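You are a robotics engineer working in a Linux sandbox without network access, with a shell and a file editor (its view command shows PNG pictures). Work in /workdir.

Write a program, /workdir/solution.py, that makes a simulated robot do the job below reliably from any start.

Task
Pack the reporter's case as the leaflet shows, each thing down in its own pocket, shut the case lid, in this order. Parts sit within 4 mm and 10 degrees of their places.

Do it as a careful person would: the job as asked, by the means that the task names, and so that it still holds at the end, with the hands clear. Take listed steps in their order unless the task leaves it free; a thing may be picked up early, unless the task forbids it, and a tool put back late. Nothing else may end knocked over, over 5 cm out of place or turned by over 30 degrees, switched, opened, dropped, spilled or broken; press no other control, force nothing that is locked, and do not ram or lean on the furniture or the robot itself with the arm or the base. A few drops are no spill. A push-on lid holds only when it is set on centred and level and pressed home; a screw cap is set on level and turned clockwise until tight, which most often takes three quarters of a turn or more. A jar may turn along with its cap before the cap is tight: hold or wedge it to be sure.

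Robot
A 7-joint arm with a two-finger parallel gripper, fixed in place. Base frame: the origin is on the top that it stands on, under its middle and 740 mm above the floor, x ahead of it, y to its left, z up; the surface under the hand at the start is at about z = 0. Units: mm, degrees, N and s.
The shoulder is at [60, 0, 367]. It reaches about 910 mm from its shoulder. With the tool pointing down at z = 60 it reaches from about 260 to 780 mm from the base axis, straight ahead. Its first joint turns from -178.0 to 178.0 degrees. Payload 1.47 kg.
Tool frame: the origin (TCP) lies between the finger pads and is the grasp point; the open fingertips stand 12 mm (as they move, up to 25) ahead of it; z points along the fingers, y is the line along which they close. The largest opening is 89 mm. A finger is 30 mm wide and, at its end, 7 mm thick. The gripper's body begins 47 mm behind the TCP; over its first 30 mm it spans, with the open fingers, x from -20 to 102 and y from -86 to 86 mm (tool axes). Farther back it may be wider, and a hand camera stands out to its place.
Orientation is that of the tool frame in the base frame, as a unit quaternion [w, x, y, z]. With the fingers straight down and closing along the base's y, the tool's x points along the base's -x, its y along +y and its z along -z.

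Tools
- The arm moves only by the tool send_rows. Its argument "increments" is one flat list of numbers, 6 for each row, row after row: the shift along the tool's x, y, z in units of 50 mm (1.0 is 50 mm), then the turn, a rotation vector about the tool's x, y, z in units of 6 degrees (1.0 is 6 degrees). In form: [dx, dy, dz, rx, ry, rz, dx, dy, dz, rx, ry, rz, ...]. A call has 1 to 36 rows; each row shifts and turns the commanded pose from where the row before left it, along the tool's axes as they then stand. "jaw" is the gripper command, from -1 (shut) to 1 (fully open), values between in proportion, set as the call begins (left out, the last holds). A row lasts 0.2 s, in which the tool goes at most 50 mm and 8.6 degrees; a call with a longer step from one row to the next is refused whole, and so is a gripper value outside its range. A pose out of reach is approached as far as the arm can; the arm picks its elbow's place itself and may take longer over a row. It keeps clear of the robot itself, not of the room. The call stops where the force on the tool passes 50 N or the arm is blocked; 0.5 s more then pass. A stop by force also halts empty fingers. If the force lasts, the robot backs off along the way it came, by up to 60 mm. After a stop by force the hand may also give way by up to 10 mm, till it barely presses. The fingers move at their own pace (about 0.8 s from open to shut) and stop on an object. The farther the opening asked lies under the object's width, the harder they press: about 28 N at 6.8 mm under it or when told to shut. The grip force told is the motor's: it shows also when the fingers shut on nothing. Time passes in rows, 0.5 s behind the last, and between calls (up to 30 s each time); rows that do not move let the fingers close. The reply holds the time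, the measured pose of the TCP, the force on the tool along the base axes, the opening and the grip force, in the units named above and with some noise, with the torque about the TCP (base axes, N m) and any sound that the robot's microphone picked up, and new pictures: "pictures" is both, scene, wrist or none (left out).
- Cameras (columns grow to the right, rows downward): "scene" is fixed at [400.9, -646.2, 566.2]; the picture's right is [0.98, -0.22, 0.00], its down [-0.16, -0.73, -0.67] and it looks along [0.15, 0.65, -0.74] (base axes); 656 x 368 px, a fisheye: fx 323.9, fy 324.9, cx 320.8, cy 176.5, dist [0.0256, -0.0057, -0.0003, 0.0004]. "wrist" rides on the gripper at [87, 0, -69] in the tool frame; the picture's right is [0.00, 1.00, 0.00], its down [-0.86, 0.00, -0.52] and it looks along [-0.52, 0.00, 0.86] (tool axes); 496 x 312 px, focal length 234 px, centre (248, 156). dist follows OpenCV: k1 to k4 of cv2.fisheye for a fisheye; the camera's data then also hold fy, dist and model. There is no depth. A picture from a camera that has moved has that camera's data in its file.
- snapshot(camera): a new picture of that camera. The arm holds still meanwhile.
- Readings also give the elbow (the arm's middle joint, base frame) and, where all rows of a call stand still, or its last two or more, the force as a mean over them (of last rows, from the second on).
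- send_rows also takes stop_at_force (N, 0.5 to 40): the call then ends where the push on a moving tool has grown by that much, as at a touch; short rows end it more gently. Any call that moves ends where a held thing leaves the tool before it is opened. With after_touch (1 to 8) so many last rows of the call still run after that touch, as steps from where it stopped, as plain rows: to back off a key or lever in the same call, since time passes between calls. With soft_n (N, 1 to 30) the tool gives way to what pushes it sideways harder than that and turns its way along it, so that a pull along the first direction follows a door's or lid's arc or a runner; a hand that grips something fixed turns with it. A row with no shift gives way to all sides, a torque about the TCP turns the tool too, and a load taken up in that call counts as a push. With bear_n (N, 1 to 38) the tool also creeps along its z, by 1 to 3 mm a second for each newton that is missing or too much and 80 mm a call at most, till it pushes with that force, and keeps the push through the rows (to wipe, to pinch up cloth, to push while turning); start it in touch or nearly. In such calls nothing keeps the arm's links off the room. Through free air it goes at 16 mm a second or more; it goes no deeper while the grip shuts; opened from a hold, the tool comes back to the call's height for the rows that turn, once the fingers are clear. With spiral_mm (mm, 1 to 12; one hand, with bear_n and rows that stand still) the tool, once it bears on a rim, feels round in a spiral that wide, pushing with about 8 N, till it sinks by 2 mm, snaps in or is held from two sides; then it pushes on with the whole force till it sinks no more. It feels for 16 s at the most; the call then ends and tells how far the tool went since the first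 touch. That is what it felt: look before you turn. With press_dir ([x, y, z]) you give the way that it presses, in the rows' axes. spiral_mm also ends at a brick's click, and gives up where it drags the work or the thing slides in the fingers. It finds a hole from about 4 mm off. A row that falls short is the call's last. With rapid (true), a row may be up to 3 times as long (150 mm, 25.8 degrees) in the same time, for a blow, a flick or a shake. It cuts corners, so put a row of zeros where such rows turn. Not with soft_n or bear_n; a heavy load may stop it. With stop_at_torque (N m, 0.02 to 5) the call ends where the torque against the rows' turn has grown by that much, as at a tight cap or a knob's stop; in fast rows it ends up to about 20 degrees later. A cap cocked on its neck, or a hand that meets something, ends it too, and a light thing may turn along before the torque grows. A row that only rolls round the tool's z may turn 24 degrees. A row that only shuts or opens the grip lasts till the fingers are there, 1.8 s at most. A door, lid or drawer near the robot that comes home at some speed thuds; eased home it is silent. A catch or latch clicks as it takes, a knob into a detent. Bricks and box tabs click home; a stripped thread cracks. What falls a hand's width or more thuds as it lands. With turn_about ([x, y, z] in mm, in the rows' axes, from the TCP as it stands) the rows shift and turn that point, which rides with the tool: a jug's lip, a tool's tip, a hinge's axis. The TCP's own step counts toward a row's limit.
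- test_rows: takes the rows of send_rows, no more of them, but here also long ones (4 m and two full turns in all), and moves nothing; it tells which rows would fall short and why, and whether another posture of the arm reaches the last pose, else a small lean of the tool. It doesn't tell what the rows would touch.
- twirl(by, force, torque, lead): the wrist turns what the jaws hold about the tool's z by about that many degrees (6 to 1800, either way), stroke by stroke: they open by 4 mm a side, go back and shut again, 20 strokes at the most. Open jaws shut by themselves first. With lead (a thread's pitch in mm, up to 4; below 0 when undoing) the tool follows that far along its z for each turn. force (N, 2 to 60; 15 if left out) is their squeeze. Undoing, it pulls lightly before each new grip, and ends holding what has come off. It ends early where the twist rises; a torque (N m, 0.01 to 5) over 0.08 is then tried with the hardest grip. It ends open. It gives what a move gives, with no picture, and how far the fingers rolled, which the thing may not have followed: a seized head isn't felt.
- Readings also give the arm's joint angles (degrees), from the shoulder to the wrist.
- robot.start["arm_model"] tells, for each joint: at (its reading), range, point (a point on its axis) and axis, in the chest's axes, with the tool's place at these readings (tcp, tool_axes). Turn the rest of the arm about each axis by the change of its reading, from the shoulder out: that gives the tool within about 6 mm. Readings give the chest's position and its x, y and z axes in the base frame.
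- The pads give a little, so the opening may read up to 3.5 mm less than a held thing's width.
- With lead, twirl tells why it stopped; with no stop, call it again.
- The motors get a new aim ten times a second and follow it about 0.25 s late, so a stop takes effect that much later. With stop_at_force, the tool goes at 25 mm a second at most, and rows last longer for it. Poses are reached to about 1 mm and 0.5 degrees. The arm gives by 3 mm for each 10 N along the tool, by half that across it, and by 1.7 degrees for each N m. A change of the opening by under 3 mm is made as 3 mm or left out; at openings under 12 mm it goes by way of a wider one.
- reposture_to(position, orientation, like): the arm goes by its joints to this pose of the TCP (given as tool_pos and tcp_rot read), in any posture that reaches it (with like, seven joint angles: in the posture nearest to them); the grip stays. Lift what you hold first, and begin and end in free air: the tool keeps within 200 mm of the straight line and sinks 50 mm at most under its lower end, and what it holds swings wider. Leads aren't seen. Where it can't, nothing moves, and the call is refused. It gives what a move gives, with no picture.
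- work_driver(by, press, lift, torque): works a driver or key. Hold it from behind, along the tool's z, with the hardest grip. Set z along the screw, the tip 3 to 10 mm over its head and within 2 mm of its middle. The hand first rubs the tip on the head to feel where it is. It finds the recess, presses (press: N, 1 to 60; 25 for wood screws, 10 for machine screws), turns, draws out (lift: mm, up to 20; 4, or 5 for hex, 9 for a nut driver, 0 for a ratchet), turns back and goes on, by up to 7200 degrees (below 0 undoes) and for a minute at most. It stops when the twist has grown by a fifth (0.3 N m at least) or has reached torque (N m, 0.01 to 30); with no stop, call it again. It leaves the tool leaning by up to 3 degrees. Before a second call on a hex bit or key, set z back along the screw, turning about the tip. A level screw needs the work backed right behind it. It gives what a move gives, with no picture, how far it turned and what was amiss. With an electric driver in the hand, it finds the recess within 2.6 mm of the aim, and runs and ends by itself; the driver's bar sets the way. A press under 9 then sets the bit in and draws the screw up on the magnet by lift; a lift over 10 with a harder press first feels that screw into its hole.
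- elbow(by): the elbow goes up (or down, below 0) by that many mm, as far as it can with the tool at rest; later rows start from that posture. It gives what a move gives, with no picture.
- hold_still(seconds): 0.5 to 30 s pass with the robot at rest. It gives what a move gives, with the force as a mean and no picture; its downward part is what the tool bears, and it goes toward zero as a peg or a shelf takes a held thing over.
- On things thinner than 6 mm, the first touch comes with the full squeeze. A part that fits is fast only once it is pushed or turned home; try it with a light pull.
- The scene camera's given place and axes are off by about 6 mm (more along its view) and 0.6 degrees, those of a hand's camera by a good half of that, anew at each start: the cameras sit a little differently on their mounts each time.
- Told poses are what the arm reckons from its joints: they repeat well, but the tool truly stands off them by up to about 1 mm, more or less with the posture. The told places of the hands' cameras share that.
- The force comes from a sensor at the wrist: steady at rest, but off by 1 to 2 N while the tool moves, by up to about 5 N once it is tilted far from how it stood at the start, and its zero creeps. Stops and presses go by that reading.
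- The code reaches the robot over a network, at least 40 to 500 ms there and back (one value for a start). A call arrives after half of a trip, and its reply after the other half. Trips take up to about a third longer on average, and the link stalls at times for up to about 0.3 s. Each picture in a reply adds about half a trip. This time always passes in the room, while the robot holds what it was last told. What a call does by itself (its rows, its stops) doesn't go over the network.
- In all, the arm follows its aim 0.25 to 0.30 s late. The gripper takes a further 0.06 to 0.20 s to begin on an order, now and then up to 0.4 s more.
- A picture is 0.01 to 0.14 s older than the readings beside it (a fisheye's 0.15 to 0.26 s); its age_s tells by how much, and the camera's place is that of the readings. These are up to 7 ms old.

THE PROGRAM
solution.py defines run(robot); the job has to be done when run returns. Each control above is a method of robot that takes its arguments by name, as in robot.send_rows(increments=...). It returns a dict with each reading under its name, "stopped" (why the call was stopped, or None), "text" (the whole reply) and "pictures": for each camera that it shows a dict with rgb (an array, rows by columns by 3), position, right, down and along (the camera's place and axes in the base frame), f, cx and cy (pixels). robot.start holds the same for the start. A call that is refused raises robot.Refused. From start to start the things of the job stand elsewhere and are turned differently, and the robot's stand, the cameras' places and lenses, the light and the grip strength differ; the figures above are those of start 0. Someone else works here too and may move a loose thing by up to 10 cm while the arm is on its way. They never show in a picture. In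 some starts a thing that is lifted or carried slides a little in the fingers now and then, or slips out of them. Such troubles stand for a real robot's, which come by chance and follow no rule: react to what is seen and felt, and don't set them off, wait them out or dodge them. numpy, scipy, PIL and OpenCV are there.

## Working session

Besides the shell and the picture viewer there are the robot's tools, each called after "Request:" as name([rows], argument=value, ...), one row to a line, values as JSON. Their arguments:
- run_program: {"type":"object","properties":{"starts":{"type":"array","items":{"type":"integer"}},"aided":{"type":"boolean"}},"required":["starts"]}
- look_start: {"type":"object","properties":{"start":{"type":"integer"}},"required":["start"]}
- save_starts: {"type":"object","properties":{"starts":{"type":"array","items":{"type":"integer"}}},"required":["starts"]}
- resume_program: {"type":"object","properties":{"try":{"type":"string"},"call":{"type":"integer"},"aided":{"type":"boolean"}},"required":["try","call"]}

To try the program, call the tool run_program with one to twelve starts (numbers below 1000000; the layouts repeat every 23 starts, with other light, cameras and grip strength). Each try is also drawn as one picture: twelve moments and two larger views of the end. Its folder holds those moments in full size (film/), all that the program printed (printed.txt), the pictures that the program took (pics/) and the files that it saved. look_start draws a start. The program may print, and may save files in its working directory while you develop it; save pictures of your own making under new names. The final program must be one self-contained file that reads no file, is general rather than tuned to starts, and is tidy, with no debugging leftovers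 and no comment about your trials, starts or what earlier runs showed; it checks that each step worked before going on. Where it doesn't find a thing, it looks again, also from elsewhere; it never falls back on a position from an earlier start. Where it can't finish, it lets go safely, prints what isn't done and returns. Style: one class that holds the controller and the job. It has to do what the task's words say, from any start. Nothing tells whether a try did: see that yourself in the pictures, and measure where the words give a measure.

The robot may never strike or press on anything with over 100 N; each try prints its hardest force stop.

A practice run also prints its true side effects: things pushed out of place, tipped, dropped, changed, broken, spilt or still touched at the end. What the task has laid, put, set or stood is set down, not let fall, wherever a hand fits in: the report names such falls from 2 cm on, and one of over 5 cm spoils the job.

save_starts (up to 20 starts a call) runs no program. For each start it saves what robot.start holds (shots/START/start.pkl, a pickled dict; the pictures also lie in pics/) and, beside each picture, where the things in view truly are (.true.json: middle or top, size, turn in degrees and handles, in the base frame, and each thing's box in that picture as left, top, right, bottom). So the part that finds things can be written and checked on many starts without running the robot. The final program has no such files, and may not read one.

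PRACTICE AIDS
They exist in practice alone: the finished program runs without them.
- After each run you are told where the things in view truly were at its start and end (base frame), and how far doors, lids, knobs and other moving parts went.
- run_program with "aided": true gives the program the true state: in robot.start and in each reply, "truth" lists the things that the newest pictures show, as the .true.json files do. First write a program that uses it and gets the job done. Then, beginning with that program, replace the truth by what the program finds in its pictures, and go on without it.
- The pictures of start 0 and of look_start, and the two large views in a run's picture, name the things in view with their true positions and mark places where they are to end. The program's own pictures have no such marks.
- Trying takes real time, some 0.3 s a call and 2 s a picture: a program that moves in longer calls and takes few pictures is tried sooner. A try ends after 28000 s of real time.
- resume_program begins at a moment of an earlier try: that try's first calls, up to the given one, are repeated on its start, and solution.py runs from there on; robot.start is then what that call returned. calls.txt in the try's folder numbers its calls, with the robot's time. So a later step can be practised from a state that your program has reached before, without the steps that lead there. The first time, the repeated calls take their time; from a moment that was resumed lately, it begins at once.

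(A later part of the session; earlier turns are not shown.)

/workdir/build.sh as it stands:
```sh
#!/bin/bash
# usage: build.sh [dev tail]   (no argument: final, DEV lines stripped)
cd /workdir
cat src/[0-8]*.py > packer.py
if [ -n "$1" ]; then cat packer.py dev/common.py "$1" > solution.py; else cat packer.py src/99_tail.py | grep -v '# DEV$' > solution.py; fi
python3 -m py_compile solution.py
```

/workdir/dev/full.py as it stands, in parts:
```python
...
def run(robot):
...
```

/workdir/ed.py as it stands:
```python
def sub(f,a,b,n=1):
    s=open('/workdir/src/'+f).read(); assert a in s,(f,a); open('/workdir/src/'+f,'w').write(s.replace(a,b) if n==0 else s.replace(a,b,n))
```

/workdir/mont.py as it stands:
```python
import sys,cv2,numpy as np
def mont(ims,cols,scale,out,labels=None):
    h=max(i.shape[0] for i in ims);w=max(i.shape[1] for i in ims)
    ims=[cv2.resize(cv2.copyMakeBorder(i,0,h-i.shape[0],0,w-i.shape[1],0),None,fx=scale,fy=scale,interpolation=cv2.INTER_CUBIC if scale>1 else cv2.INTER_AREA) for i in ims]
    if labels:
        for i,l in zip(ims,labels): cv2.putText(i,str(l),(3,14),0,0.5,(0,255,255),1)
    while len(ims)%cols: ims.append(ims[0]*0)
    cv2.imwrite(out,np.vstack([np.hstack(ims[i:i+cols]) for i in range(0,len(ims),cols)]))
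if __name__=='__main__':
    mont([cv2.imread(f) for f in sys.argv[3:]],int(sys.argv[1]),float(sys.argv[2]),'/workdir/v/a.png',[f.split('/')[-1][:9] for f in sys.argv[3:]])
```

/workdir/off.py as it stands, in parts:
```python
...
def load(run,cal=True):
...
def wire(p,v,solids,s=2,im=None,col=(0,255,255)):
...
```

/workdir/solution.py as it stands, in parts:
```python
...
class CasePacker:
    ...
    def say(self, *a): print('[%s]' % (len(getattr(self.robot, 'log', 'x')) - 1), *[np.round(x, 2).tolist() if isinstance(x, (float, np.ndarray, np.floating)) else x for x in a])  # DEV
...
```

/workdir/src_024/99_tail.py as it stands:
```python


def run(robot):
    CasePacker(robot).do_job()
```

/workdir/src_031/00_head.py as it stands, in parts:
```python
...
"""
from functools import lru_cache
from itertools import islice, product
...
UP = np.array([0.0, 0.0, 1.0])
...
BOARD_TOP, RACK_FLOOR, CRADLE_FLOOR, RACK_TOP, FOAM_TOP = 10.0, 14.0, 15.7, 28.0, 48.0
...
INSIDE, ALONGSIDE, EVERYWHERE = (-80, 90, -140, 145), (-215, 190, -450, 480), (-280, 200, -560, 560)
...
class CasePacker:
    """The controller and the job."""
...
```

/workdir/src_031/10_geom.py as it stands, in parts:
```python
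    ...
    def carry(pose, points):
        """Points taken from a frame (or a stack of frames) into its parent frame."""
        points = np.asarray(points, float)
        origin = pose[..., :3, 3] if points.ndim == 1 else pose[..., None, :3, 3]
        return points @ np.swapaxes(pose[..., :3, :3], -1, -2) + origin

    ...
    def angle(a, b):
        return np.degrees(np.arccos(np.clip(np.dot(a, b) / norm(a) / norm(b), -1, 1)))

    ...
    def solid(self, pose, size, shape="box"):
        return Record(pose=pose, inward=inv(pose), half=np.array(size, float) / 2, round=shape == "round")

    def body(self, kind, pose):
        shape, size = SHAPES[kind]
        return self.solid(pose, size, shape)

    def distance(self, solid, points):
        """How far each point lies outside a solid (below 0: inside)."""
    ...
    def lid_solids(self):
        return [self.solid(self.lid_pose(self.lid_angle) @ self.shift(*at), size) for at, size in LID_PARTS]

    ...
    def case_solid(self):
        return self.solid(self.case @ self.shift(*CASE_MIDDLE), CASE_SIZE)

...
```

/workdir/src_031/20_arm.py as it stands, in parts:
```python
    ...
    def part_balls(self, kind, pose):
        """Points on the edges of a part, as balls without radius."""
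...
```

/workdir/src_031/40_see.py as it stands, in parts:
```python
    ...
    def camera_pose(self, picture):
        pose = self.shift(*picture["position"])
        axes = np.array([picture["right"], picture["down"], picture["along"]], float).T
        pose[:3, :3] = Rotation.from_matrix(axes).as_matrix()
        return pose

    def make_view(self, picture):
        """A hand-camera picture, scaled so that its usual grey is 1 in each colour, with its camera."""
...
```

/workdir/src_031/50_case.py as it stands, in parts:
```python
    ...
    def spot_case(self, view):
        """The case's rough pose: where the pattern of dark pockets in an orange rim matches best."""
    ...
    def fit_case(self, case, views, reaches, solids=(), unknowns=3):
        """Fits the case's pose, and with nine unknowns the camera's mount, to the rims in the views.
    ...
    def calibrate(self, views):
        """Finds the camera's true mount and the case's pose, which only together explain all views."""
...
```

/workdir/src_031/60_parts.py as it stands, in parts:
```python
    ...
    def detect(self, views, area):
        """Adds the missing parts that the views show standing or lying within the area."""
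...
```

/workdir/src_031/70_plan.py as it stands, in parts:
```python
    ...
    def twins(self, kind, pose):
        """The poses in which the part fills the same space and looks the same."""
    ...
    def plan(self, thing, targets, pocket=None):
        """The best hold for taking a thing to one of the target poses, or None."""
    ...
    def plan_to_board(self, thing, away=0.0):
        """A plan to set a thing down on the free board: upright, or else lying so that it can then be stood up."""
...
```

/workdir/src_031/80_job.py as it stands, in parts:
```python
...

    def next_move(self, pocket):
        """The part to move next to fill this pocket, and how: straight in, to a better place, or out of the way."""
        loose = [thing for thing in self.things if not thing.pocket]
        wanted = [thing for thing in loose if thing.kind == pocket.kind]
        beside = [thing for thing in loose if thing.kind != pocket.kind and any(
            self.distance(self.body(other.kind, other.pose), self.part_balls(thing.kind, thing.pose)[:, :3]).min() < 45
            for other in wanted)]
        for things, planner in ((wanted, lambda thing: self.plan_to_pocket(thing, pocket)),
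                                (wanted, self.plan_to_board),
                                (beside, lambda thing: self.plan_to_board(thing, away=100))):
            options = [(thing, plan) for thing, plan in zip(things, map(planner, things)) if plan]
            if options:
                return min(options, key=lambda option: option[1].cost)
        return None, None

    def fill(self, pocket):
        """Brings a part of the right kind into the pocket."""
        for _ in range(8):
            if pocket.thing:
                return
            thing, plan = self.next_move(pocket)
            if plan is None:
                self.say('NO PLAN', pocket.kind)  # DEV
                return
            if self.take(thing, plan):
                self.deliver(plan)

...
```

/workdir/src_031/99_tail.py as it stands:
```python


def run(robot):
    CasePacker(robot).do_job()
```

```bash
cd /workdir && python - <<'E'
from ed import sub
s=open('src/80_job.py').read()
a=s.index('    def next_move'); b=s.index('    def fill(')
s=s[:a]+'''    def next_move(self, pocket):
        """The part to move next to fill this pocket, and how: straight in, to a better place, or out of the way.

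        What has fallen onto the case goes first.
        """
        loose = [thing for thing in self.things if not thing.pocket]
        fallen = [thing for thing in loose if self.distance(self.case_solid(), (*thing.pose[:2, 3], RACK_TOP)) < 0]
        wanted = [thing for thing in loose if thing.kind == pocket.kind]
        beside = [thing for thing in loose if thing.kind != pocket.kind and any(
            self.distance(self.body(other.kind, other.pose), self.part_balls(thing.kind, thing.pose)[:, :3]).min() < 45
            for other in wanted)]
        straight_in, aside = partial(self.plan_to_pocket, pocket=pocket), partial(self.plan_to_board, away=100)
        for things, planner in (([thing for thing in fallen if thing.kind == pocket.kind], straight_in),
                                (fallen, self.plan_to_board), (wanted, straight_in), (wanted, self.plan_to_board),
                                (beside, aside)):
            options = [(thing, plan) for thing, plan in zip(things, map(planner, things)) if plan]
            if options:
                return min(options, key=lambda option: option[1].cost)
        return None, None

'''+s[b:]
open('src/80_job.py','w').write(s)
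sub('00_head.py','import lru_cache','import lru_cache, partial')
E
awk -F'[][]' '$2>=150 && $2<=262' runs/031_start19/say.txt | grep -v "packed\| case \|in hand" | cut -c1-150 | head -50; grep -h "votes" runs/031*/say.txt | cut -c1-90 | tr '\n' ';'; grep -h " packed \[" runs/031*/say.txt | python -c "
import sys,numpy as np
print([round(float(np.median(x)),2) for x in (eval(l[l.index('packed')+6:]) for l in sys.stdin) if len(x)>2])"; grep -c "refind case" runs/031*/say.txt
```

```text
[150]  seen [-0.02, -0.33, 0.0] 0.0 score [0.83, 0.25, 0.51]
[153]  grip 14.0 [-0.1, 0.4, -0.2]
[160]  tap 0 off [0.04, -0.66, -0.3] [0.1, 0.2, 0.1] 14.0
[163]  seen [-0.39, -0.56, 0.0] 0.0 score [0.75, 0.26, 0.14]
[163] take cell cost 9.31 to pocket lean 0.0 0.0
[166]  seen [0.1, -0.31, 0.0] 0.0 score [0.76, 0.27, 0.48]
[169]  grip 14.0 [0.3, 0.3, 0.1]
[175]  tap 0 off [0.1, 0.07, -0.0] [-0.1, 0.2, 0.6] 13.6
[178]  seen [-1.38, -0.77, 0.0] 0.0 score [0.69, 0.27, 0.14]
[178] take cell cost 10.15 to pocket lean 0.0 0.0
[181]  seen [0.58, -0.15, 0.0] 0.0 score [0.86, 0.42, 0.43]
[184]  grip 14.0 [0.3, 0.1, 0.5]
[190]  tap 0 off [-0.0, 0.01, -0.2] [-0.1, 0.4, 0.5] 14.0
[193]  seen [-0.78, -0.23, 0.0] 0.0 score [0.58, 0.19, 0.58]
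[193] NO PLAN cell
[193] take adaptor cost 9.92 to pocket lean 0.0 0.0
[196]  seen [-0.03, -0.08, 0.0] 0.0 score [0.58, 0.05, 0.08]
[199]  grip 18.8 [0.3, 0.4, 0.1]
[205]  tap 0 off [0.07, -0.29, 0.1] [-0.1, 0.1, 0.4] 18.8
[208]  seen [0.01, 0.65, 0.0] 0.0 score [0.72, 0.1, 0.06]
[208] take adaptor cost 16.14 to pocket lean 7.5 7.5
[211]  seen [0.43, 0.1, 0.0] 0.0 score [0.83, 0.09, 0.17]
[214]  grip 18.8 [0.2, 0.0, 0.0]
[220]  tap 0 off [0.06, -0.25, 0.1] [0.1, 0.3, 0.5] 18.8
[223]  seen [0.15, 0.37, 0.0] 0.0 score [0.85, 0.15, 0.05]
[223] take adaptor cost 41.45 to [40.0, 370.0, 36.0] lean 30.0 60.0
[227]  seen [0.4, -0.15, 0.0] 0.0 score [0.52, 0.51, 0.53]
[230]  grip 18.8 [0.4, 0.1, 1.0]
[232] REFUSED 3 [81.4, 25.3, 1.1, 121.7, -29.5, 55.9, -31.7] [78.86, 53.19, 0.0, 83.79, -22.76, 99.49, 162.26]
[237]  tap 0 off [-0.69, -0.86, 0.19] [0.5, 0.5, 1.3] 18.3
[240]  seen [0.25, -0.11, 0.0] 0.0 score [0.86, 0.22, 0.12]
[240] take adaptor cost 9.3 to pocket lean 0.0 0.0
[244]  seen [-0.17, -0.26, 0.0] 0.0 score [0.82, 0.11, 0.1]
[247]  grip 18.8 [0.1, 0.3, 0.4]
[253]  tap 0 off [0.53, -0.47, -0.1] [0.3, 0.0, -0.1] 18.8
[256]  seen [-0.19, -0.54, 0.0] 0.0 score [0.78, 0.1, 0.15]
[887]  votes [-0.18, -0.41];[912]  votes [-0.01, -0.42];[1122]  votes [0.69, -0.42];[1152]  votes [0.52, -0.51];[323]  votes [0.28, -0.4];[351]  votes [0.35, -0.44];[679]  votes [-0.16, -0.43];[402]  votes [0.05, -0.38];[430]  votes [-0.15, -0.44];[559]  votes [0.42, -0.35];[592]  votes [0.1, -0.59];[413]  votes [0.2, -0.42];[0.71, 0.83, 0.73, 0.58, 0.75, 0.64, 0.51, 0.68, 0.69, 0.78, 0.5, 0.69, 0.41, 0.48, 0.56, 0.49, 0.44, 0.48, 0.69, 0.71, 0.72, 0.62, 0.59, 0.64, 0.86, 0.72, 0.71, 0.64]
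runs/031_start1/say.txt:0
runs/031_start16/say.txt:0
runs/031_start18/say.txt:0
runs/031_start19/say.txt:0
runs/031_start2/say.txt:0
runs/031_start7/say.txt:0
```

```bash
cd /workdir && grep -c "fallen" src/80_job.py; grep -E "take|DROP|LOST|REFIND|found|NO |search|detect|examined" runs/031_start19/say.txt | cut -c1-130 | head -32
```

```text
4
[33] detect: missing []
[33] take battery cost 7.34 to pocket lean 0.0 0.0
[48] take microphone cost 28.22 to pocket lean 0.0 0.0
[63] take recorder cost 41.0 to [40.0, -280.0, 25.0] lean 14.0 14.0
[78] take recorder cost 7.27 to pocket lean 0.0 0.0
[88] DROP recorder u=0.59
[89]  LOST 0.0
[89] REFIND recorder
[109]  examined recorder [71.79, -168.77, 69.67] 0.67 -> ([72.0, -169.0, 69.0], 8, 0.83)
[121]  examined cell [-16.74, -191.95, 34.5] 0.4 -> ([13.0, -177.0, 75.0], 33, 0.27)
[132]  examined cell [22.62, -159.96, 72.5] 0.25 -> ([-10.0, -190.0, 44.0], 174, 0.13)
[132] search 5 missing ['cell']
[132]  found [([72.0, -168.6, 69.3], 8, False)]
[132] take recorder cost 8.31 to pocket lean 8.37 0.0
[147] take cell cost 9.87 to pocket lean 0.0 0.0
[163] take cell cost 9.31 to pocket lean 0.0 0.0
[178] take cell cost 10.15 to pocket lean 0.0 0.0
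[193] NO PLAN cell
[193] take adaptor cost 9.92 to pocket lean 0.0 0.0
[208] take adaptor cost 16.14 to pocket lean 7.5 7.5
[223] take adaptor cost 41.45 to [40.0, 370.0, 36.0] lean 30.0 60.0
[240] take adaptor cost 9.3 to pocket lean 0.0 0.0
[302]  examined cell [28.74, -187.74, 34.5] 0.51 -> ([28.0, -188.0, 35.0], 0, 0.81)
[302] search 18 missing []
[302] take cell cost 10.35 to pocket lean 0.0 0.0
[317] take white wallet cost 7.67 to pocket lean 0.0 0.0
[332] take blue wallet cost 10.27 to pocket lean 7.5 7.5
[347] take red wallet cost 9.94 to pocket lean 0.0 0.0
[357] DROP red wallet u=0.59
[358]  LOST 0.0
[358] REFIND red wallet
[378]  examined red wallet [98.09, 198.27, 26.0] 0.9 -> ([98.0, 198.0, 26.0], 90, 0.92)
```

```bash
cd /workdir && ./build.sh && awk 'length>120{print FNR}' solution.py; grep -c "dbg\|say(" solution.py; rm -rf src_032; cp -r src src_032; cp solution.py final_032.py
```

```text
0
```

Request:
run_program(starts=[46,47,48,49,50,51,52,53,54,55,56,57])

```text
start 46: the program ran to its end; ended at 842 s after 394 calls; force stops 0; side effects: none; picture: runs/032_start46/film.png
truly, at the start (base frame, mm): field recorder middle [500.0, -604.0, 25.0], turned -82.0 degrees; interview microphone middle [329.0, -520.0, 26.0], turned 90.0 degrees; teal battery pack middle [392.0, -456.0, 25.0], turned -68.0 degrees; green spare cell middle [216.0, -454.0, 25.0], turned -16.0 degrees; green spare cell middle [216.0, -598.0, 25.0], turned -127.0 degrees; green spare cell middle [294.0, -565.0, 35.0], turned 32.0 degrees; green spare cell middle [390.0, -573.0, 35.0], turned 99.0 degrees; barrel adaptor middle [384.0, -29.0, 36.0], turned -97.0 degrees; barrel adaptor middle [434.0, 85.0, 36.0], turned 35.0 degrees; barrel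 adaptor middle [265.0, 95.0, 40.0], turned 90.0 degrees; red card wallet middle [503.0, 204.0, 16.0], turned 175.0 degrees; blue card wallet middle [310.0, 199.0, 16.0], turned -4.0 degrees; white card wallet middle [454.0, 147.0, 31.0], turned -179.0 degrees; gaffer tape roll middle [521.0, 110.0, 23.0], turned -52.0 degrees; purple earphone pod middle [400.0, 160.0, 23.0], turned -86.0 degrees; yellow wind muff middle [532.0, 25.0, 33.0], turned -62.0 degrees
truly, at the end (base frame, mm): case lid middle [393.0, -235.0, 74.0], turned to -0.0 degrees (shut 0.0, open 105.0); orange reporter case middle [408.0, -235.0, 30.0], turned 90.0 degrees; grey parts board middle [385.0, -235.0, 14.0], turned 90.0 degrees
truly, parts that move: case lid turns from 0 (shut) to 105 (open) degrees: 105 at the start, -0 to 105 on the way, -0 at the end
The case is packed and shut.

start 47: the program ran to its end; ended at 867 s after 367 calls; force stops 0; side effects: none; picture: runs/032_start47/film.png
truly, at the start (base frame, mm): field recorder middle [517.0, -592.0, 25.0], turned 19.0 degrees; interview microphone middle [329.0, -520.0, 26.0], turned 90.0 degrees; teal battery pack middle [377.0, -457.0, 25.0], turned 84.0 degrees; green spare cell middle [298.0, -454.0, 35.0], turned -90.0 degrees; green spare cell middle [387.0, -545.0, 35.0], turned 166.0 degrees; green spare cell middle [214.0, -486.0, 25.0], turned 131.0 degrees; green spare cell middle [444.0, -476.0, 35.0], turned -78.0 degrees; barrel adaptor middle [300.0, 84.0, 36.0], turned 49.0 degrees; barrel adaptor middle [290.0, 209.0, 9.0], turned 177.0 degrees; barrel adaptor middle [472.0, 61.0, 36.0], turned 94.0 degrees; red card wallet middle [340.0, 45.0, 35.0], turned 90.0 degrees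; blue card wallet middle [366.0, 150.0, 31.0], turned -173.0 degrees; white card wallet middle [408.0, 61.0, 31.0], turned -80.0 degrees; gaffer tape roll middle [396.0, 6.0, 23.0], turned -169.0 degrees; purple earphone pod middle [540.0, 77.0, 23.0], turned 20.0 degrees; yellow wind muff middle [495.0, 5.0, 33.0], turned 90.0 degrees
truly, at the end (base frame, mm): case lid middle [393.0, -235.0, 74.0], turned to -0.0 degrees (shut 0.0, open 105.0); orange reporter case middle [408.0, -235.0, 30.0], turned 90.0 degrees; grey parts board middle [385.0, -235.0, 14.0], turned 90.0 degrees
truly, parts that move: case lid turns from 0 (shut) to 105 (open) degrees: -0 at the start, -0 to -0 on the way, -0 at the end
The case is packed and shut.

start 48: the program ran to its end; ended at 986 s after 444 calls; force stops 0; side effects: none; picture: runs/032_start48/film.png
truly, at the start (base frame, mm): field recorder middle [712.0, 495.0, 25.0], turned 174.0 degrees; interview microphone middle [620.0, 329.0, 26.0], turned 180.0 degrees; teal battery pack middle [551.0, 429.0, 25.0], turned -37.0 degrees; green spare cell middle [523.0, 185.0, 7.0], turned 179.0 degrees; green spare cell middle [555.0, 364.0, 35.0], turned 116.0 degrees; green spare cell middle [670.0, 214.0, 25.0], turned -101.0 degrees; green spare cell middle [609.0, 289.0, 35.0], turned -135.0 degrees; barrel adaptor middle [-41.0, 441.0, 36.0], turned -116.0 degrees; barrel adaptor middle [21.0, 302.0, 36.0], turned 42.0 degrees; barrel adaptor middle [91.0, 302.0, 36.0], turned 127.0 degrees; red card wallet middle [147.0, 348.0, 31.0], turned -89.0 degrees; blue card wallet middle [-63.0, 515.0, 31.0], turned -92.0 degrees; white card wallet middle [158.0, 266.0, 31.0], turned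 -105.0 degrees; gaffer tape roll middle [109.0, 405.0, 23.0], turned 48.0 degrees; purple earphone pod middle [-52.0, 351.0, 23.0], turned -8.0 degrees; yellow wind muff middle [27.0, 434.0, 33.0], turned 99.0 degrees
truly, at the end (base frame, mm): field recorder middle [421.0, 444.0, 49.0], turned -179.0 degrees; interview microphone middle [387.0, 331.0, 44.0], turned -180.0 degrees; teal battery pack middle [421.0, 382.0, 49.0], turned -180.0 degrees; green spare cell middle [337.0, 399.0, 43.0], turned 116.0 degrees; green spare cell middle [338.0, 429.0, 43.0], turned 79.0 degrees; green spare cell middle [338.0, 369.0, 43.0], turned 105.0 degrees; barrel adaptor middle [300.0, 374.0, 44.0], turned -146.0 degrees; barrel adaptor middle [300.0, 414.0, 44.0], turned 52.0 degrees; barrel adaptor middle [299.0, 453.0, 44.0], turned 136.0 degrees; red card wallet middle [261.0, 376.0, 45.0], turned 0.0 degrees; blue card wallet middle [261.0, 417.0, 45.0], turned 0.0 degrees; white card wallet middle [261.0, 459.0, 45.0], turned -180.0 degrees; gaffer tape roll middle [267.0, 328.0, 50.0], turned 138.0 degrees; purple earphone pod middle [211.0, 328.0, 50.0], turned 52.0 degrees; yellow wind muff middle [211.0, 388.0, 47.0], turned 90.0 degrees; news cube middle [210.0, 450.0, 49.0], turned 0.0 degrees
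Not done: the lid is not shut; not packed: cell.

start 49: the program ran to its end; ended at 732 s after 362 calls; force stops 0; side effects: none; picture: runs/032_start49/film.png
truly, at the start (base frame, mm): field recorder middle [530.0, -560.0, 25.0], turned -180.0 degrees; interview microphone middle [329.0, -520.0, 26.0], turned 90.0 degrees; teal battery pack middle [405.0, -525.0, 25.0], turned 90.0 degrees; green spare cell middle [195.0, -613.0, 7.0], turned 92.0 degrees; green spare cell middle [370.0, -438.0, 35.0], turned -38.0 degrees; green spare cell middle [257.0, -406.0, 35.0], turned 30.0 degrees; green spare cell middle [229.0, -535.0, 35.0], turned 152.0 degrees; barrel adaptor middle [357.0, 133.0, 36.0], turned 71.0 degrees; barrel adaptor middle [297.0, -22.0, 36.0], turned -37.0 degrees; barrel adaptor middle [447.0, 74.0, 36.0], turned 127.0 degrees; red card wallet middle [343.0, -51.0, 31.0], turned 48.0 degrees; blue card wallet middle [481.0, -45.0, 31.0], turned 23.0 degrees; white card wallet middle [298.0, 101.0, 31.0], turned 142.0 degrees; gaffer tape roll middle [399.0, 14.0, 23.0], turned 20.0 degrees; purple earphone pod middle [534.0, 173.0, 20.0], turned 151.0 degrees; yellow wind muff middle [533.0, -6.0, 33.0], turned -95.0 degrees
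truly, at the end (base frame, mm): case lid middle [393.0, -235.0, 74.0], turned to -0.0 degrees (shut 0.0, open 105.0); orange reporter case middle [408.0, -235.0, 30.0], turned 90.0 degrees; grey parts board middle [385.0, -235.0, 14.0], turned 90.0 degrees
truly, parts that move: case lid turns from 0 (shut) to 105 (open) degrees: -0 at the start, -0 to -0 on the way, -0 at the end
The case is packed and shut.

start 50: the program ran to its end; ended at 746 s after 367 calls; force stops 0; side effects: none; picture: runs/032_start50/film.png
truly, at the start (base frame, mm): field recorder middle [803.0, -87.0, 25.0], turned 150.0 degrees; interview microphone middle [602.0, -133.0, 26.0], turned 135.0 degrees; teal battery pack middle [658.0, 2.0, 25.0], turned -30.0 degrees; green spare cell middle [600.0, -38.0, 35.0], turned 24.0 degrees; green spare cell middle [567.0, -263.0, 25.0], turned -14.0 degrees; barrel adaptor middle [282.0, 217.0, 36.0], turned 58.0 degrees; barrel adaptor middle [153.0, 433.0, 9.0], turned 44.0 degrees; barrel adaptor middle [147.0, 337.0, 36.0], turned 122.0 degrees; red card wallet middle [291.0, 348.0, 31.0], turned -128.0 degrees; blue card wallet middle [227.0, 401.0, 31.0], turned -70.0 degrees; white card wallet middle [376.0, 381.0, 31.0], turned -133.0 degrees; gaffer tape roll middle [250.0, 496.0, 20.0], turned -94.0 degrees; purple earphone pod middle [248.0, 315.0, 23.0], turned -96.0 degrees; yellow wind muff middle [325.0, 287.0, 33.0], turned -21.0 degrees; news cube middle [310.0, 424.0, 27.0], turned 121.0 degrees; case lid middle [337.0, 5.0, 142.0], turned to 105.0 degrees (shut 0.0, open 105.0)
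truly, at the end (base frame, mm): case lid middle [444.0, 112.0, 74.0], turned to -0.0 degrees (shut 0.0, open 105.0); orange reporter case middle [455.0, 123.0, 30.0], turned 135.0 degrees; grey parts board middle [439.0, 106.0, 14.0], turned 135.0 degrees
truly, parts that move: case lid turns from 0 (shut) to 105 (open) degrees: 105 at the start, -0 to 105 on the way, -0 at the end
The case is packed and shut.

start 51: the program ran to its end; ended at 821 s after 355 calls; force stops 0; side effects: none; picture: runs/032_start51/film.png
truly, at the start (base frame, mm): field recorder middle [644.0, 506.0, 25.0], turned 54.0 degrees; interview microphone middle [620.0, 329.0, 26.0], turned -180.0 degrees; teal battery pack middle [542.0, 442.0, 25.0], turned -76.0 degrees; green spare cell middle [630.0, 367.0, 35.0], turned 158.0 degrees; green spare cell middle [607.0, 293.0, 35.0], turned 45.0 degrees; green spare cell middle [703.0, 383.0, 35.0], turned 166.0 degrees; barrel adaptor middle [129.0, 424.0, 36.0], turned -38.0 degrees; barrel adaptor middle [154.0, 523.0, 36.0], turned -14.0 degrees; barrel adaptor middle [87.0, 299.0, 36.0], turned 74.0 degrees; red card wallet middle [-43.0, 382.0, 31.0], turned -103.0 degrees; blue card wallet middle [71.0, 383.0, 31.0], turned 90.0 degrees; white card wallet middle [94.0, 462.0, 31.0], turned -80.0 degrees; gaffer tape roll middle [-54.0, 302.0, 23.0], turned -160.0 degrees; purple earphone pod middle [15.0, 420.0, 23.0], turned -180.0 degrees; yellow wind muff middle [80.0, 538.0, 33.0], turned -115.0 degrees; news cube middle [-80.0, 521.0, 23.0], turned 62.0 degrees
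truly, at the end (base frame, mm): case lid middle [335.0, 393.0, 74.0], turned to -0.0 degrees (shut 0.0, open 105.0); orange reporter case middle [335.0, 408.0, 30.0], turned -180.0 degrees; grey parts board middle [335.0, 385.0, 14.0], turned 180.0 degrees
truly, parts that move: case lid turns from 0 (shut) to 105 (open) degrees: -0 at the start, -0 to -0 on the way, -0 at the end
The case is packed and shut.

start 52: the program ran to its end; ended at 791 s after 397 calls; force stops 0; side effects: none; picture: runs/032_start52/film.png
truly, at the start (base frame, mm): field recorder middle [499.0, -595.0, 25.0], turned -15.0 degrees; interview microphone middle [329.0, -520.0, 26.0], turned 90.0 degrees; teal battery pack middle [416.0, -478.0, 25.0], turned 104.0 degrees; green spare cell middle [217.0, -404.0, 25.0], turned 64.0 degrees; green spare cell middle [190.0, -529.0, 7.0], turned -89.0 degrees; green spare cell middle [233.0, -492.0, 35.0], turned -55.0 degrees; green spare cell middle [467.0, -447.0, 35.0], turned 22.0 degrees; barrel adaptor middle [308.0, 195.0, 10.0], turned 180.0 degrees; barrel adaptor middle [265.0, 45.0, 40.0], turned 90.0 degrees; barrel adaptor middle [301.0, -1.0, 36.0], turned 124.0 degrees; red card wallet middle [386.0, 163.0, 31.0], turned 149.0 degrees; blue card wallet middle [272.0, -50.0, 31.0], turned -63.0 degrees; white card wallet middle [503.0, 207.0, 6.0], turned -87.0 degrees; gaffer tape roll middle [410.0, 15.0, 23.0], turned 33.0 degrees; purple earphone pod middle [387.0, 90.0, 23.0], turned 36.0 degrees; yellow wind muff middle [541.0, 4.0, 33.0], turned 1.0 degrees
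truly, at the end (base frame, mm): case lid middle [393.0, -235.0, 74.0], turned to -0.0 degrees (shut 0.0, open 105.0); orange reporter case middle [408.0, -235.0, 30.0], turned 90.0 degrees; grey parts board middle [385.0, -235.0, 14.0], turned 90.0 degrees
truly, parts that move: case lid turns from 0 (shut) to 105 (open) degrees: -0 at the start, -0 to -0 on the way, -0 at the end
The case is packed and shut.

start 53: the program ran to its end; ended at 878 s after 421 calls; force stops 0; side effects: none; picture: runs/032_start53/film.png
truly, at the start (base frame, mm): field recorder middle [419.0, -627.0, 25.0], turned 4.0 degrees; interview microphone middle [329.0, -520.0, 26.0], turned 90.0 degrees; teal battery pack middle [461.0, -525.0, 25.0], turned -39.0 degrees; green spare cell middle [366.0, -555.0, 35.0], turned -160.0 degrees; green spare cell middle [364.0, -487.0, 35.0], turned 22.0 degrees; green spare cell middle [241.0, -475.0, 35.0], turned -37.0 degrees; green spare cell middle [271.0, -405.0, 35.0], turned 46.0 degrees; barrel adaptor middle [280.0, -50.0, 36.0], turned 5.0 degrees; barrel adaptor middle [385.0, 197.0, 10.0], turned -2.0 degrees; barrel adaptor middle [269.0, 160.0, 36.0], turned 149.0 degrees; red card wallet middle [304.0, 109.0, 31.0], turned -4.0 degrees; blue card wallet middle [485.0, 153.0, 31.0], turned -97.0 degrees; white card wallet middle [406.0, 48.0, 31.0], turned -94.0 degrees; gaffer tape roll middle [400.0, -6.0, 23.0], turned -145.0 degrees; purple earphone pod middle [426.0, 141.0, 23.0], turned -150.0 degrees; yellow wind muff middle [486.0, 25.0, 33.0], turned -45.0 degrees
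truly, at the end (base frame, mm): case lid middle [393.0, -235.0, 74.0], turned to -0.0 degrees (shut 0.0, open 105.0); orange reporter case middle [408.0, -235.0, 30.0], turned 90.0 degrees; grey parts board middle [385.0, -235.0, 14.0], turned 90.0 degrees
truly, parts that move: case lid turns from 0 (shut) to 105 (open) degrees: 105 at the start, -0 to 105 on the way, -0 at the end
The case is packed and shut.

start 54: the program ran to its end; ended at 823 s after 361 calls; force stops 0; side effects: none; picture: runs/032_start54/film.png
truly, at the start (base frame, mm): field recorder middle [586.0, -518.0, 25.0], turned 89.0 degrees; interview microphone middle [379.0, -570.0, 26.0], turned 90.0 degrees; teal battery pack middle [487.0, -621.0, 25.0], turned -130.0 degrees; green spare cell middle [345.0, -642.0, 35.0], turned -10.0 degrees; green spare cell middle [323.0, -468.0, 35.0], turned -113.0 degrees; green spare cell middle [422.0, -496.0, 35.0], turned 159.0 degrees; green spare cell middle [415.0, -572.0, 35.0], turned 107.0 degrees; barrel adaptor middle [492.0, 109.0, 36.0], turned 15.0 degrees; barrel adaptor middle [354.0, -56.0, 36.0], turned -35.0 degrees; barrel adaptor middle [313.0, 81.0, 36.0], turned -88.0 degrees; red card wallet middle [543.0, -105.0, 31.0], turned -79.0 degrees; blue card wallet middle [452.0, 53.0, 31.0], turned 114.0 degrees; white card wallet middle [357.0, 95.0, 31.0], turned 48.0 degrees; gaffer tape roll middle [470.0, -65.0, 23.0], turned 90.0 degrees; purple earphone pod middle [457.0, 1.0, 23.0], turned -176.0 degrees; yellow wind muff middle [571.0, -49.0, 33.0], turned 31.0 degrees
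truly, at the end (base frame, mm): case lid middle [443.0, -285.0, 74.0], turned to -0.0 degrees (shut 0.0, open 105.0); orange reporter case middle [458.0, -285.0, 30.0], turned 90.0 degrees; grey parts board middle [435.0, -285.0, 14.0], turned 90.0 degrees
truly, parts that move: case lid turns from 0 (shut) to 105 (open) degrees: 105 at the start, -0 to 105 on the way, -0 at the end
The case is packed and shut.

start 55: the program ran to its end; ended at 1062 s after 446 calls; force stops 0; side effects: none; picture: runs/032_start55/film.png
truly, at the start (base frame, mm): interview microphone middle [636.0, -100.0, 26.0], turned 135.0 degrees; teal battery pack middle [693.0, -49.0, 25.0], turned 135.0 degrees; green spare cell middle [624.0, -232.0, 35.0], turned 140.0 degrees; barrel adaptor middle [283.0, 224.0, 36.0], turned -91.0 degrees; barrel adaptor middle [374.0, 453.0, 36.0], turned -48.0 degrees; barrel adaptor middle [303.0, 346.0, 36.0], turned 38.0 degrees; red card wallet middle [191.0, 407.0, 31.0], turned -158.0 degrees; blue card wallet middle [95.0, 368.0, 6.0], turned -133.0 degrees; white card wallet middle [280.0, 504.0, 31.0], turned -169.0 degrees; gaffer tape roll middle [449.0, 402.0, 20.0], turned 139.0 degrees; purple earphone pod middle [257.0, 434.0, 23.0], turned 75.0 degrees; yellow wind muff middle [358.0, 393.0, 33.0], turned -156.0 degrees; news cube middle [336.0, 526.0, 23.0], turned -51.0 degrees; case lid middle [372.0, 40.0, 142.0], turned to 105.0 degrees (shut 0.0, open 105.0)
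truly, at the end (base frame, mm): case lid middle [479.0, 147.0, 74.0], turned to -0.0 degrees (shut 0.0, open 105.0); orange reporter case middle [490.0, 158.0, 30.0], turned 135.0 degrees; grey parts board middle [474.0, 142.0, 14.0], turned 135.0 degrees
truly, parts that move: case lid turns from 0 (shut) to 105 (open) degrees: 105 at the start, -0 to 105 on the way, -0 at the end
The case is packed and shut.

start 56: the program ran to its end; ended at 852 s after 423 calls; force stops 0; side effects: none; picture: runs/032_start56/film.png
truly, at the start (base frame, mm): field recorder middle [821.0, -20.0, 25.0], turned 91.0 degrees; interview microphone middle [706.0, -170.0, 26.0], turned 135.0 degrees; teal battery pack middle [764.0, -120.0, 25.0], turned 135.0 degrees; green spare cell middle [690.0, -198.0, 35.0], turned -46.0 degrees; green spare cell middle [707.0, -114.0, 35.0], turned 116.0 degrees; green spare cell middle [772.0, -182.0, 35.0], turned 142.0 degrees; barrel adaptor middle [346.0, 417.0, 36.0], turned -53.0 degrees; barrel adaptor middle [407.0, 364.0, 36.0], turned 25.0 degrees; barrel adaptor middle [388.0, 295.0, 36.0], turned -5.0 degrees; red card wallet middle [315.0, 237.0, 35.0], turned 135.0 degrees; blue card wallet middle [340.0, 144.0, 31.0], turned 152.0 degrees; white card wallet middle [253.0, 325.0, 31.0], turned 119.0 degrees; gaffer tape roll middle [406.0, 208.0, 23.0], turned 49.0 degrees; purple earphone pod middle [525.0, 335.0, 19.0], turned 15.0 degrees; yellow wind muff middle [327.0, 334.0, 33.0], turned -140.0 degrees; news cube middle [416.0, 436.0, 25.0], turned -3.0 degrees
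truly, at the end (base frame, mm): case lid middle [550.0, 76.0, 74.0], turned to -0.0 degrees (shut 0.0, open 105.0); orange reporter case middle [561.0, 87.0, 30.0], turned 135.0 degrees; grey parts board middle [544.0, 71.0, 14.0], turned 135.0 degrees
truly, parts that move: case lid turns from 0 (shut) to 105 (open) degrees: -0 at the start, -0 to -0 on the way, -0 at the end
The case is packed and shut.

start 57: the program ran to its end; ended at 890 s after 452 calls; force stops 0; side effects: none; picture: runs/032_start57/film.png
truly, at the start (base frame, mm): field recorder middle [820.0, -80.0, 25.0], turned -26.0 degrees; interview microphone middle [736.0, -133.0, 20.0], turned -43.0 degrees; teal battery pack middle [689.0, -157.0, 25.0], turned 141.0 degrees; green spare cell middle [590.0, -171.0, 35.0], turned 8.0 degrees; green spare cell middle [626.0, -30.0, 35.0], turned 65.0 degrees; green spare cell middle [612.0, -69.0, 35.0], turned 160.0 degrees; green spare cell middle [572.0, -233.0, 35.0], turned 109.0 degrees; barrel adaptor middle [223.0, 340.0, 36.0], turned -6.0 degrees; barrel adaptor middle [333.0, 203.0, 36.0], turned 91.0 degrees; barrel adaptor middle [392.0, 264.0, 36.0], turned -46.0 degrees; red card wallet middle [352.0, 409.0, 31.0], turned 65.0 degrees; blue card wallet middle [175.0, 246.0, 31.0], turned -121.0 degrees; white card wallet middle [142.0, 285.0, 31.0], turned -140.0 degrees; gaffer tape roll middle [268.0, 410.0, 23.0], turned -165.0 degrees; purple earphone pod middle [281.0, 285.0, 23.0], turned -121.0 degrees; yellow wind muff middle [359.0, 338.0, 33.0], turned 63.0 degrees
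truly, at the end (base frame, mm): case lid middle [480.0, 77.0, 74.0], turned to -0.0 degrees (shut 0.0, open 105.0); orange reporter case middle [491.0, 87.0, 30.0], turned 135.0 degrees; grey parts board middle [474.0, 71.0, 14.0], turned 135.0 degrees
truly, parts that move: case lid turns from 0 (shut) to 105 (open) degrees: -0 at the start, -0 to -0 on the way, -0 at the end
The case is packed and shut.
```

```bash
cd /workdir; ls runs/032_start48 runs/032_start48/pics | head -20; ls runs/032_start48/pics | wc -l; cat runs/032_start48/pics/$(ls runs/032_start48/pics | grep json | tail -1)
```

```text
runs/032_start48:
calls.txt
film
film.png
pics
printed.txt
solution.py

runs/032_start48/pics:
000_scene.json
000_scene.png
000_wrist.json
000_wrist.png
003_wrist.json
003_wrist.png
006_wrist.json
006_wrist.png
009_wrist.json
009_wrist.png
013_wrist.json
270
{"position": [475.2, 335.5, 239.8], "right": [-0.0019, -0.9762, -0.2171], "down": [-0.8644, -0.1075, 0.4912], "along": [-0.5028, 0.1885, -0.8436], "f": 233.8, "cx": 248.0, "cy": 156.0, "age_s": 0.019}
```

View /workdir/runs/032_start48/film.png

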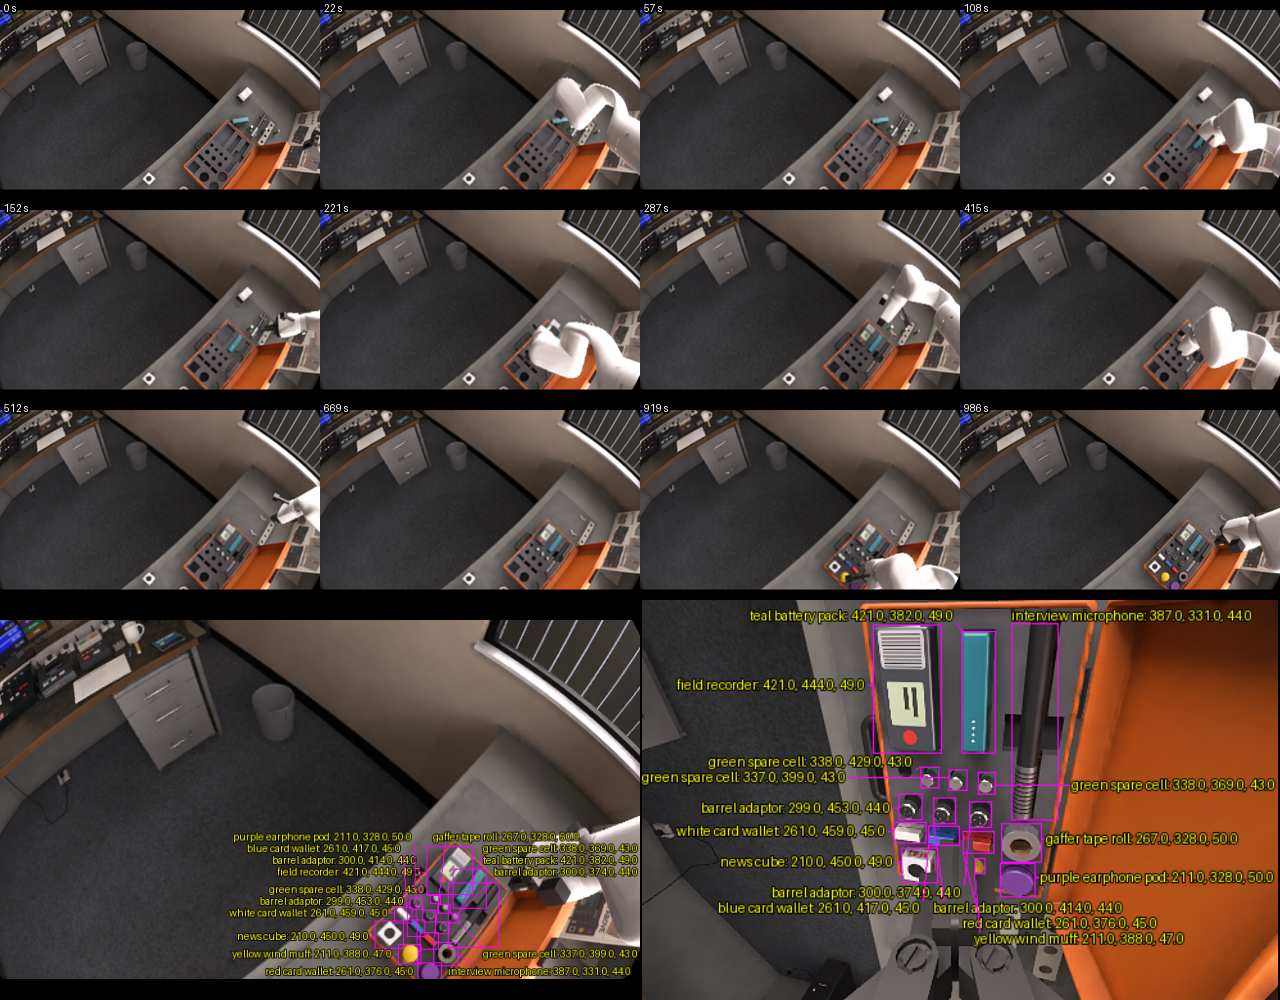

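Request:
save_starts(starts=[46,47,48,49,50,51,52,53,54,55,56,57])

```text
shots/46: start.pkl, pics/000_scene.true.json, pics/000_wrist.true.json
shots/47: start.pkl, pics/000_scene.true.json, pics/000_wrist.true.json
shots/48: start.pkl, pics/000_scene.true.json, pics/000_wrist.true.json
shots/49: start.pkl, pics/000_scene.true.json, pics/000_wrist.true.json
shots/50: start.pkl, pics/000_scene.true.json, pics/000_wrist.true.json
shots/51: start.pkl, pics/000_scene.true.json, pics/000_wrist.true.json
shots/52: start.pkl, pics/000_scene.true.json, pics/000_wrist.true.json
shots/53: start.pkl, pics/000_scene.true.json, pics/000_wrist.true.json
shots/54: start.pkl, pics/000_scene.true.json, pics/000_wrist.true.json
shots/55: start.pkl, pics/000_scene.true.json, pics/000_wrist.true.json
shots/56: start.pkl, pics/000_scene.true.json, pics/000_wrist.true.json
shots/57: start.pkl, pics/000_scene.true.json, pics/000_wrist.true.json
```

```bash
cd /workdir && cat >> off.py <<'E'
def loadpics(run):
    """views of a final-build run from its pics/ (needs shots/START/start.pkl from save_starts)"""
    import json
    st=pickle.load(open('/workdir/shots/%s/start.pkl'%run.split('start')[1],'rb'));p=CasePacker(Record(start=st));p.dbg={};V=[]
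    for f in sorted(glob.glob(run+'/pics/*_wrist.json'),key=lambda f:int(f.split('/')[-1].split('_')[0])):
        pic=json.load(open(f));pic['rgb']=cv2.imread(f[:-4]+'png')[:,:,::-1];i=int(f.split('/')[-1].split('_')[0])
        p.tool=p.camera_pose(pic)@inv(p.lens);p.opening=0 if i else 89;v=p.make_view(pic);v.rgb=pic['rgb'];v.i=i;V.append(v)
    say=p.say;p.say=lambda *a:0
    p.case=p.fit_case(p.spot_case(V[0]),V[:1],(4,3,2,2))[0];p.calibrate(V[:4])
    p.case,p.mount,_,_=p.fit_case(p.case,V[:16],(3,2,2),p.lid_solids(),unknowns=9);p.board=p.case;p.say=say
    return p,V
E
cat > t_x.py <<'E'
from off import *
p,V=loadpics('runs/032_start48');p.detect(V[4:16],ALONGSIDE)
print([(p.carry(inv(p.board),t.pose[:3,3]).round(1),(p.board[:3,:3].T@t.pose[:3,2]).round(2),t.level) for t in p.things if t.kind=='cell'],[v.i for v in V])
t=[t for t in p.things if t.kind=='cell' and t.pose[2,2]<.5][0];p.things=[t]
pickle.dump((p.case,p.mount,t.pose),open('v/c48.pkl','wb'))
for f in (lambda:p.plan(t,p.twins('cell',t.pose)),lambda:p.plan_to_board(t)):
    t0=time.time();pl=f();print(pl and (pl.cost,pl.width,p.angle((pl.source@pl.hold)[:3,2],-UP),p.angle(pl.target[:3,2],UP)),time.time()-t0)
E
OMP_NUM_THREADS=1 python t_x.py; grep "take cell" runs/031_start2/say.txt
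```

```text
[(array([ -95.8, -274.2,   34.5]), array([-0.,  0.,  1.]), True), (array([ -21.1, -220.4,   34.5]), array([0., 0., 1.]), True), (array([-170.3, -335.1,   24.5]), array([-0.,  0.,  1.]), True), (array([-200.5, -188.1,    7. ]), array([-1.  ,  0.03,  0.  ]), True)] [0, 3, 6, 9, 13, 15, 18, 21, 23, 26, 30, 33, 35, 38, 40, 43, 48, 57, 63, 67, 69, 71, 74, 76, 80, 82, 85, 87, 92, 100, 106, 110, 118, 123, 127, 129, 131, 133, 136, 141, 143, 145, 148, 152, 160, 165, 168, 176, 181, 185, 192, 198, 203, 206, 209, 212, 216, 218, 222, 224, 226, 228, 230, 232, 234, 236, 239, 241, 243, 245, 247, 249, 251, 254, 256, 258, 262, 264, 266, 269, 271, 274, 276, 278, 281, 283, 286, 289, 291, 293, 295, 298, 305, 313, 318, 321, 328, 334, 337, 344, 349, 354, 362, 367, 370, 378, 383, 386, 393, 398, 402, 409, 414, 417, 424, 430, 433, 440, 445, 449, 458, 464, 467, 469, 471, 473, 476, 478, 480, 482, 486, 488, 490, 492]
(np.float64(9.053485952133157), np.float64(14.0), np.float64(9.999999999999975), np.float64(89.999999999942)) 0.9241657257080078
(np.float64(9.053485952133183), np.float64(14.0), np.float64(9.999999999999975), np.float64(90.0)) 24.377365112304688
[108] take cell cost 8.62 to pocket lean 0.0 0.0
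[140] take cell cost 8.62 to pocket lean 0.0 0.0
[155] take cell cost 8.28 to pocket lean 0.0 0.0
[170] take cell cost 8.49 to [100.0, 220.0, 17.0] lean 10.0 0.0
[187] take cell cost 11.85 to [10.0, -280.0, 17.0] lean 13.72 0.0
[203] take cell cost 52.9 to [100.0, 220.0, 34.5] lean 30.0 60.0
[220] take cell cost 9.48 to pocket lean 0.0 0.0
[237] take cell cost 52.98 to [25.0, -220.0, 34.5] lean 30.0 60.0
[254] take cell cost 9.49 to pocket lean 0.0 0.0
```

```bash
cd /workdir && cat > t_x.py <<'E'
from off import *
p,V=loadpics('runs/032_start48');c,m,pose=pickle.load(open('v/c48.pkl','rb'))
I=[]
for v in V:
    if 185<=v.i<=226:
        im=wire(p,v,[p.solid(pose,(30,30,64))],1.0);cv2.putText(im,str(v.i),(5,20),0,.7,(0,0,255),2);I.append(im)
mont(I,4,.8)
E
OMP_NUM_THREADS=1 python t_x.py
```

```text
Traceback (most recent call last):
  File "/workdir/t_x.py", line 7, in <module>
    mont(I,4,.8)
    ~~~~^^^^^^^^
TypeError: mont() missing 1 required positional argument: 'out'
```

View /workdir/v/a.png

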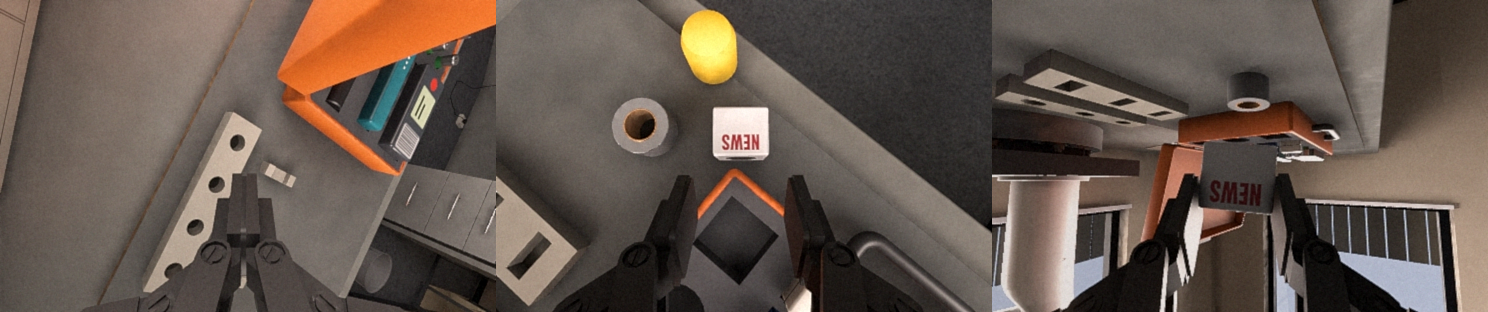

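```bash
cd /workdir && sed -i "s/mont(I,4,.8)/mont(I,4,.8,'v\/a.png')/" t_x.py && OMP_NUM_THREADS=1 python t_x.py
```

```text
(no output)
```

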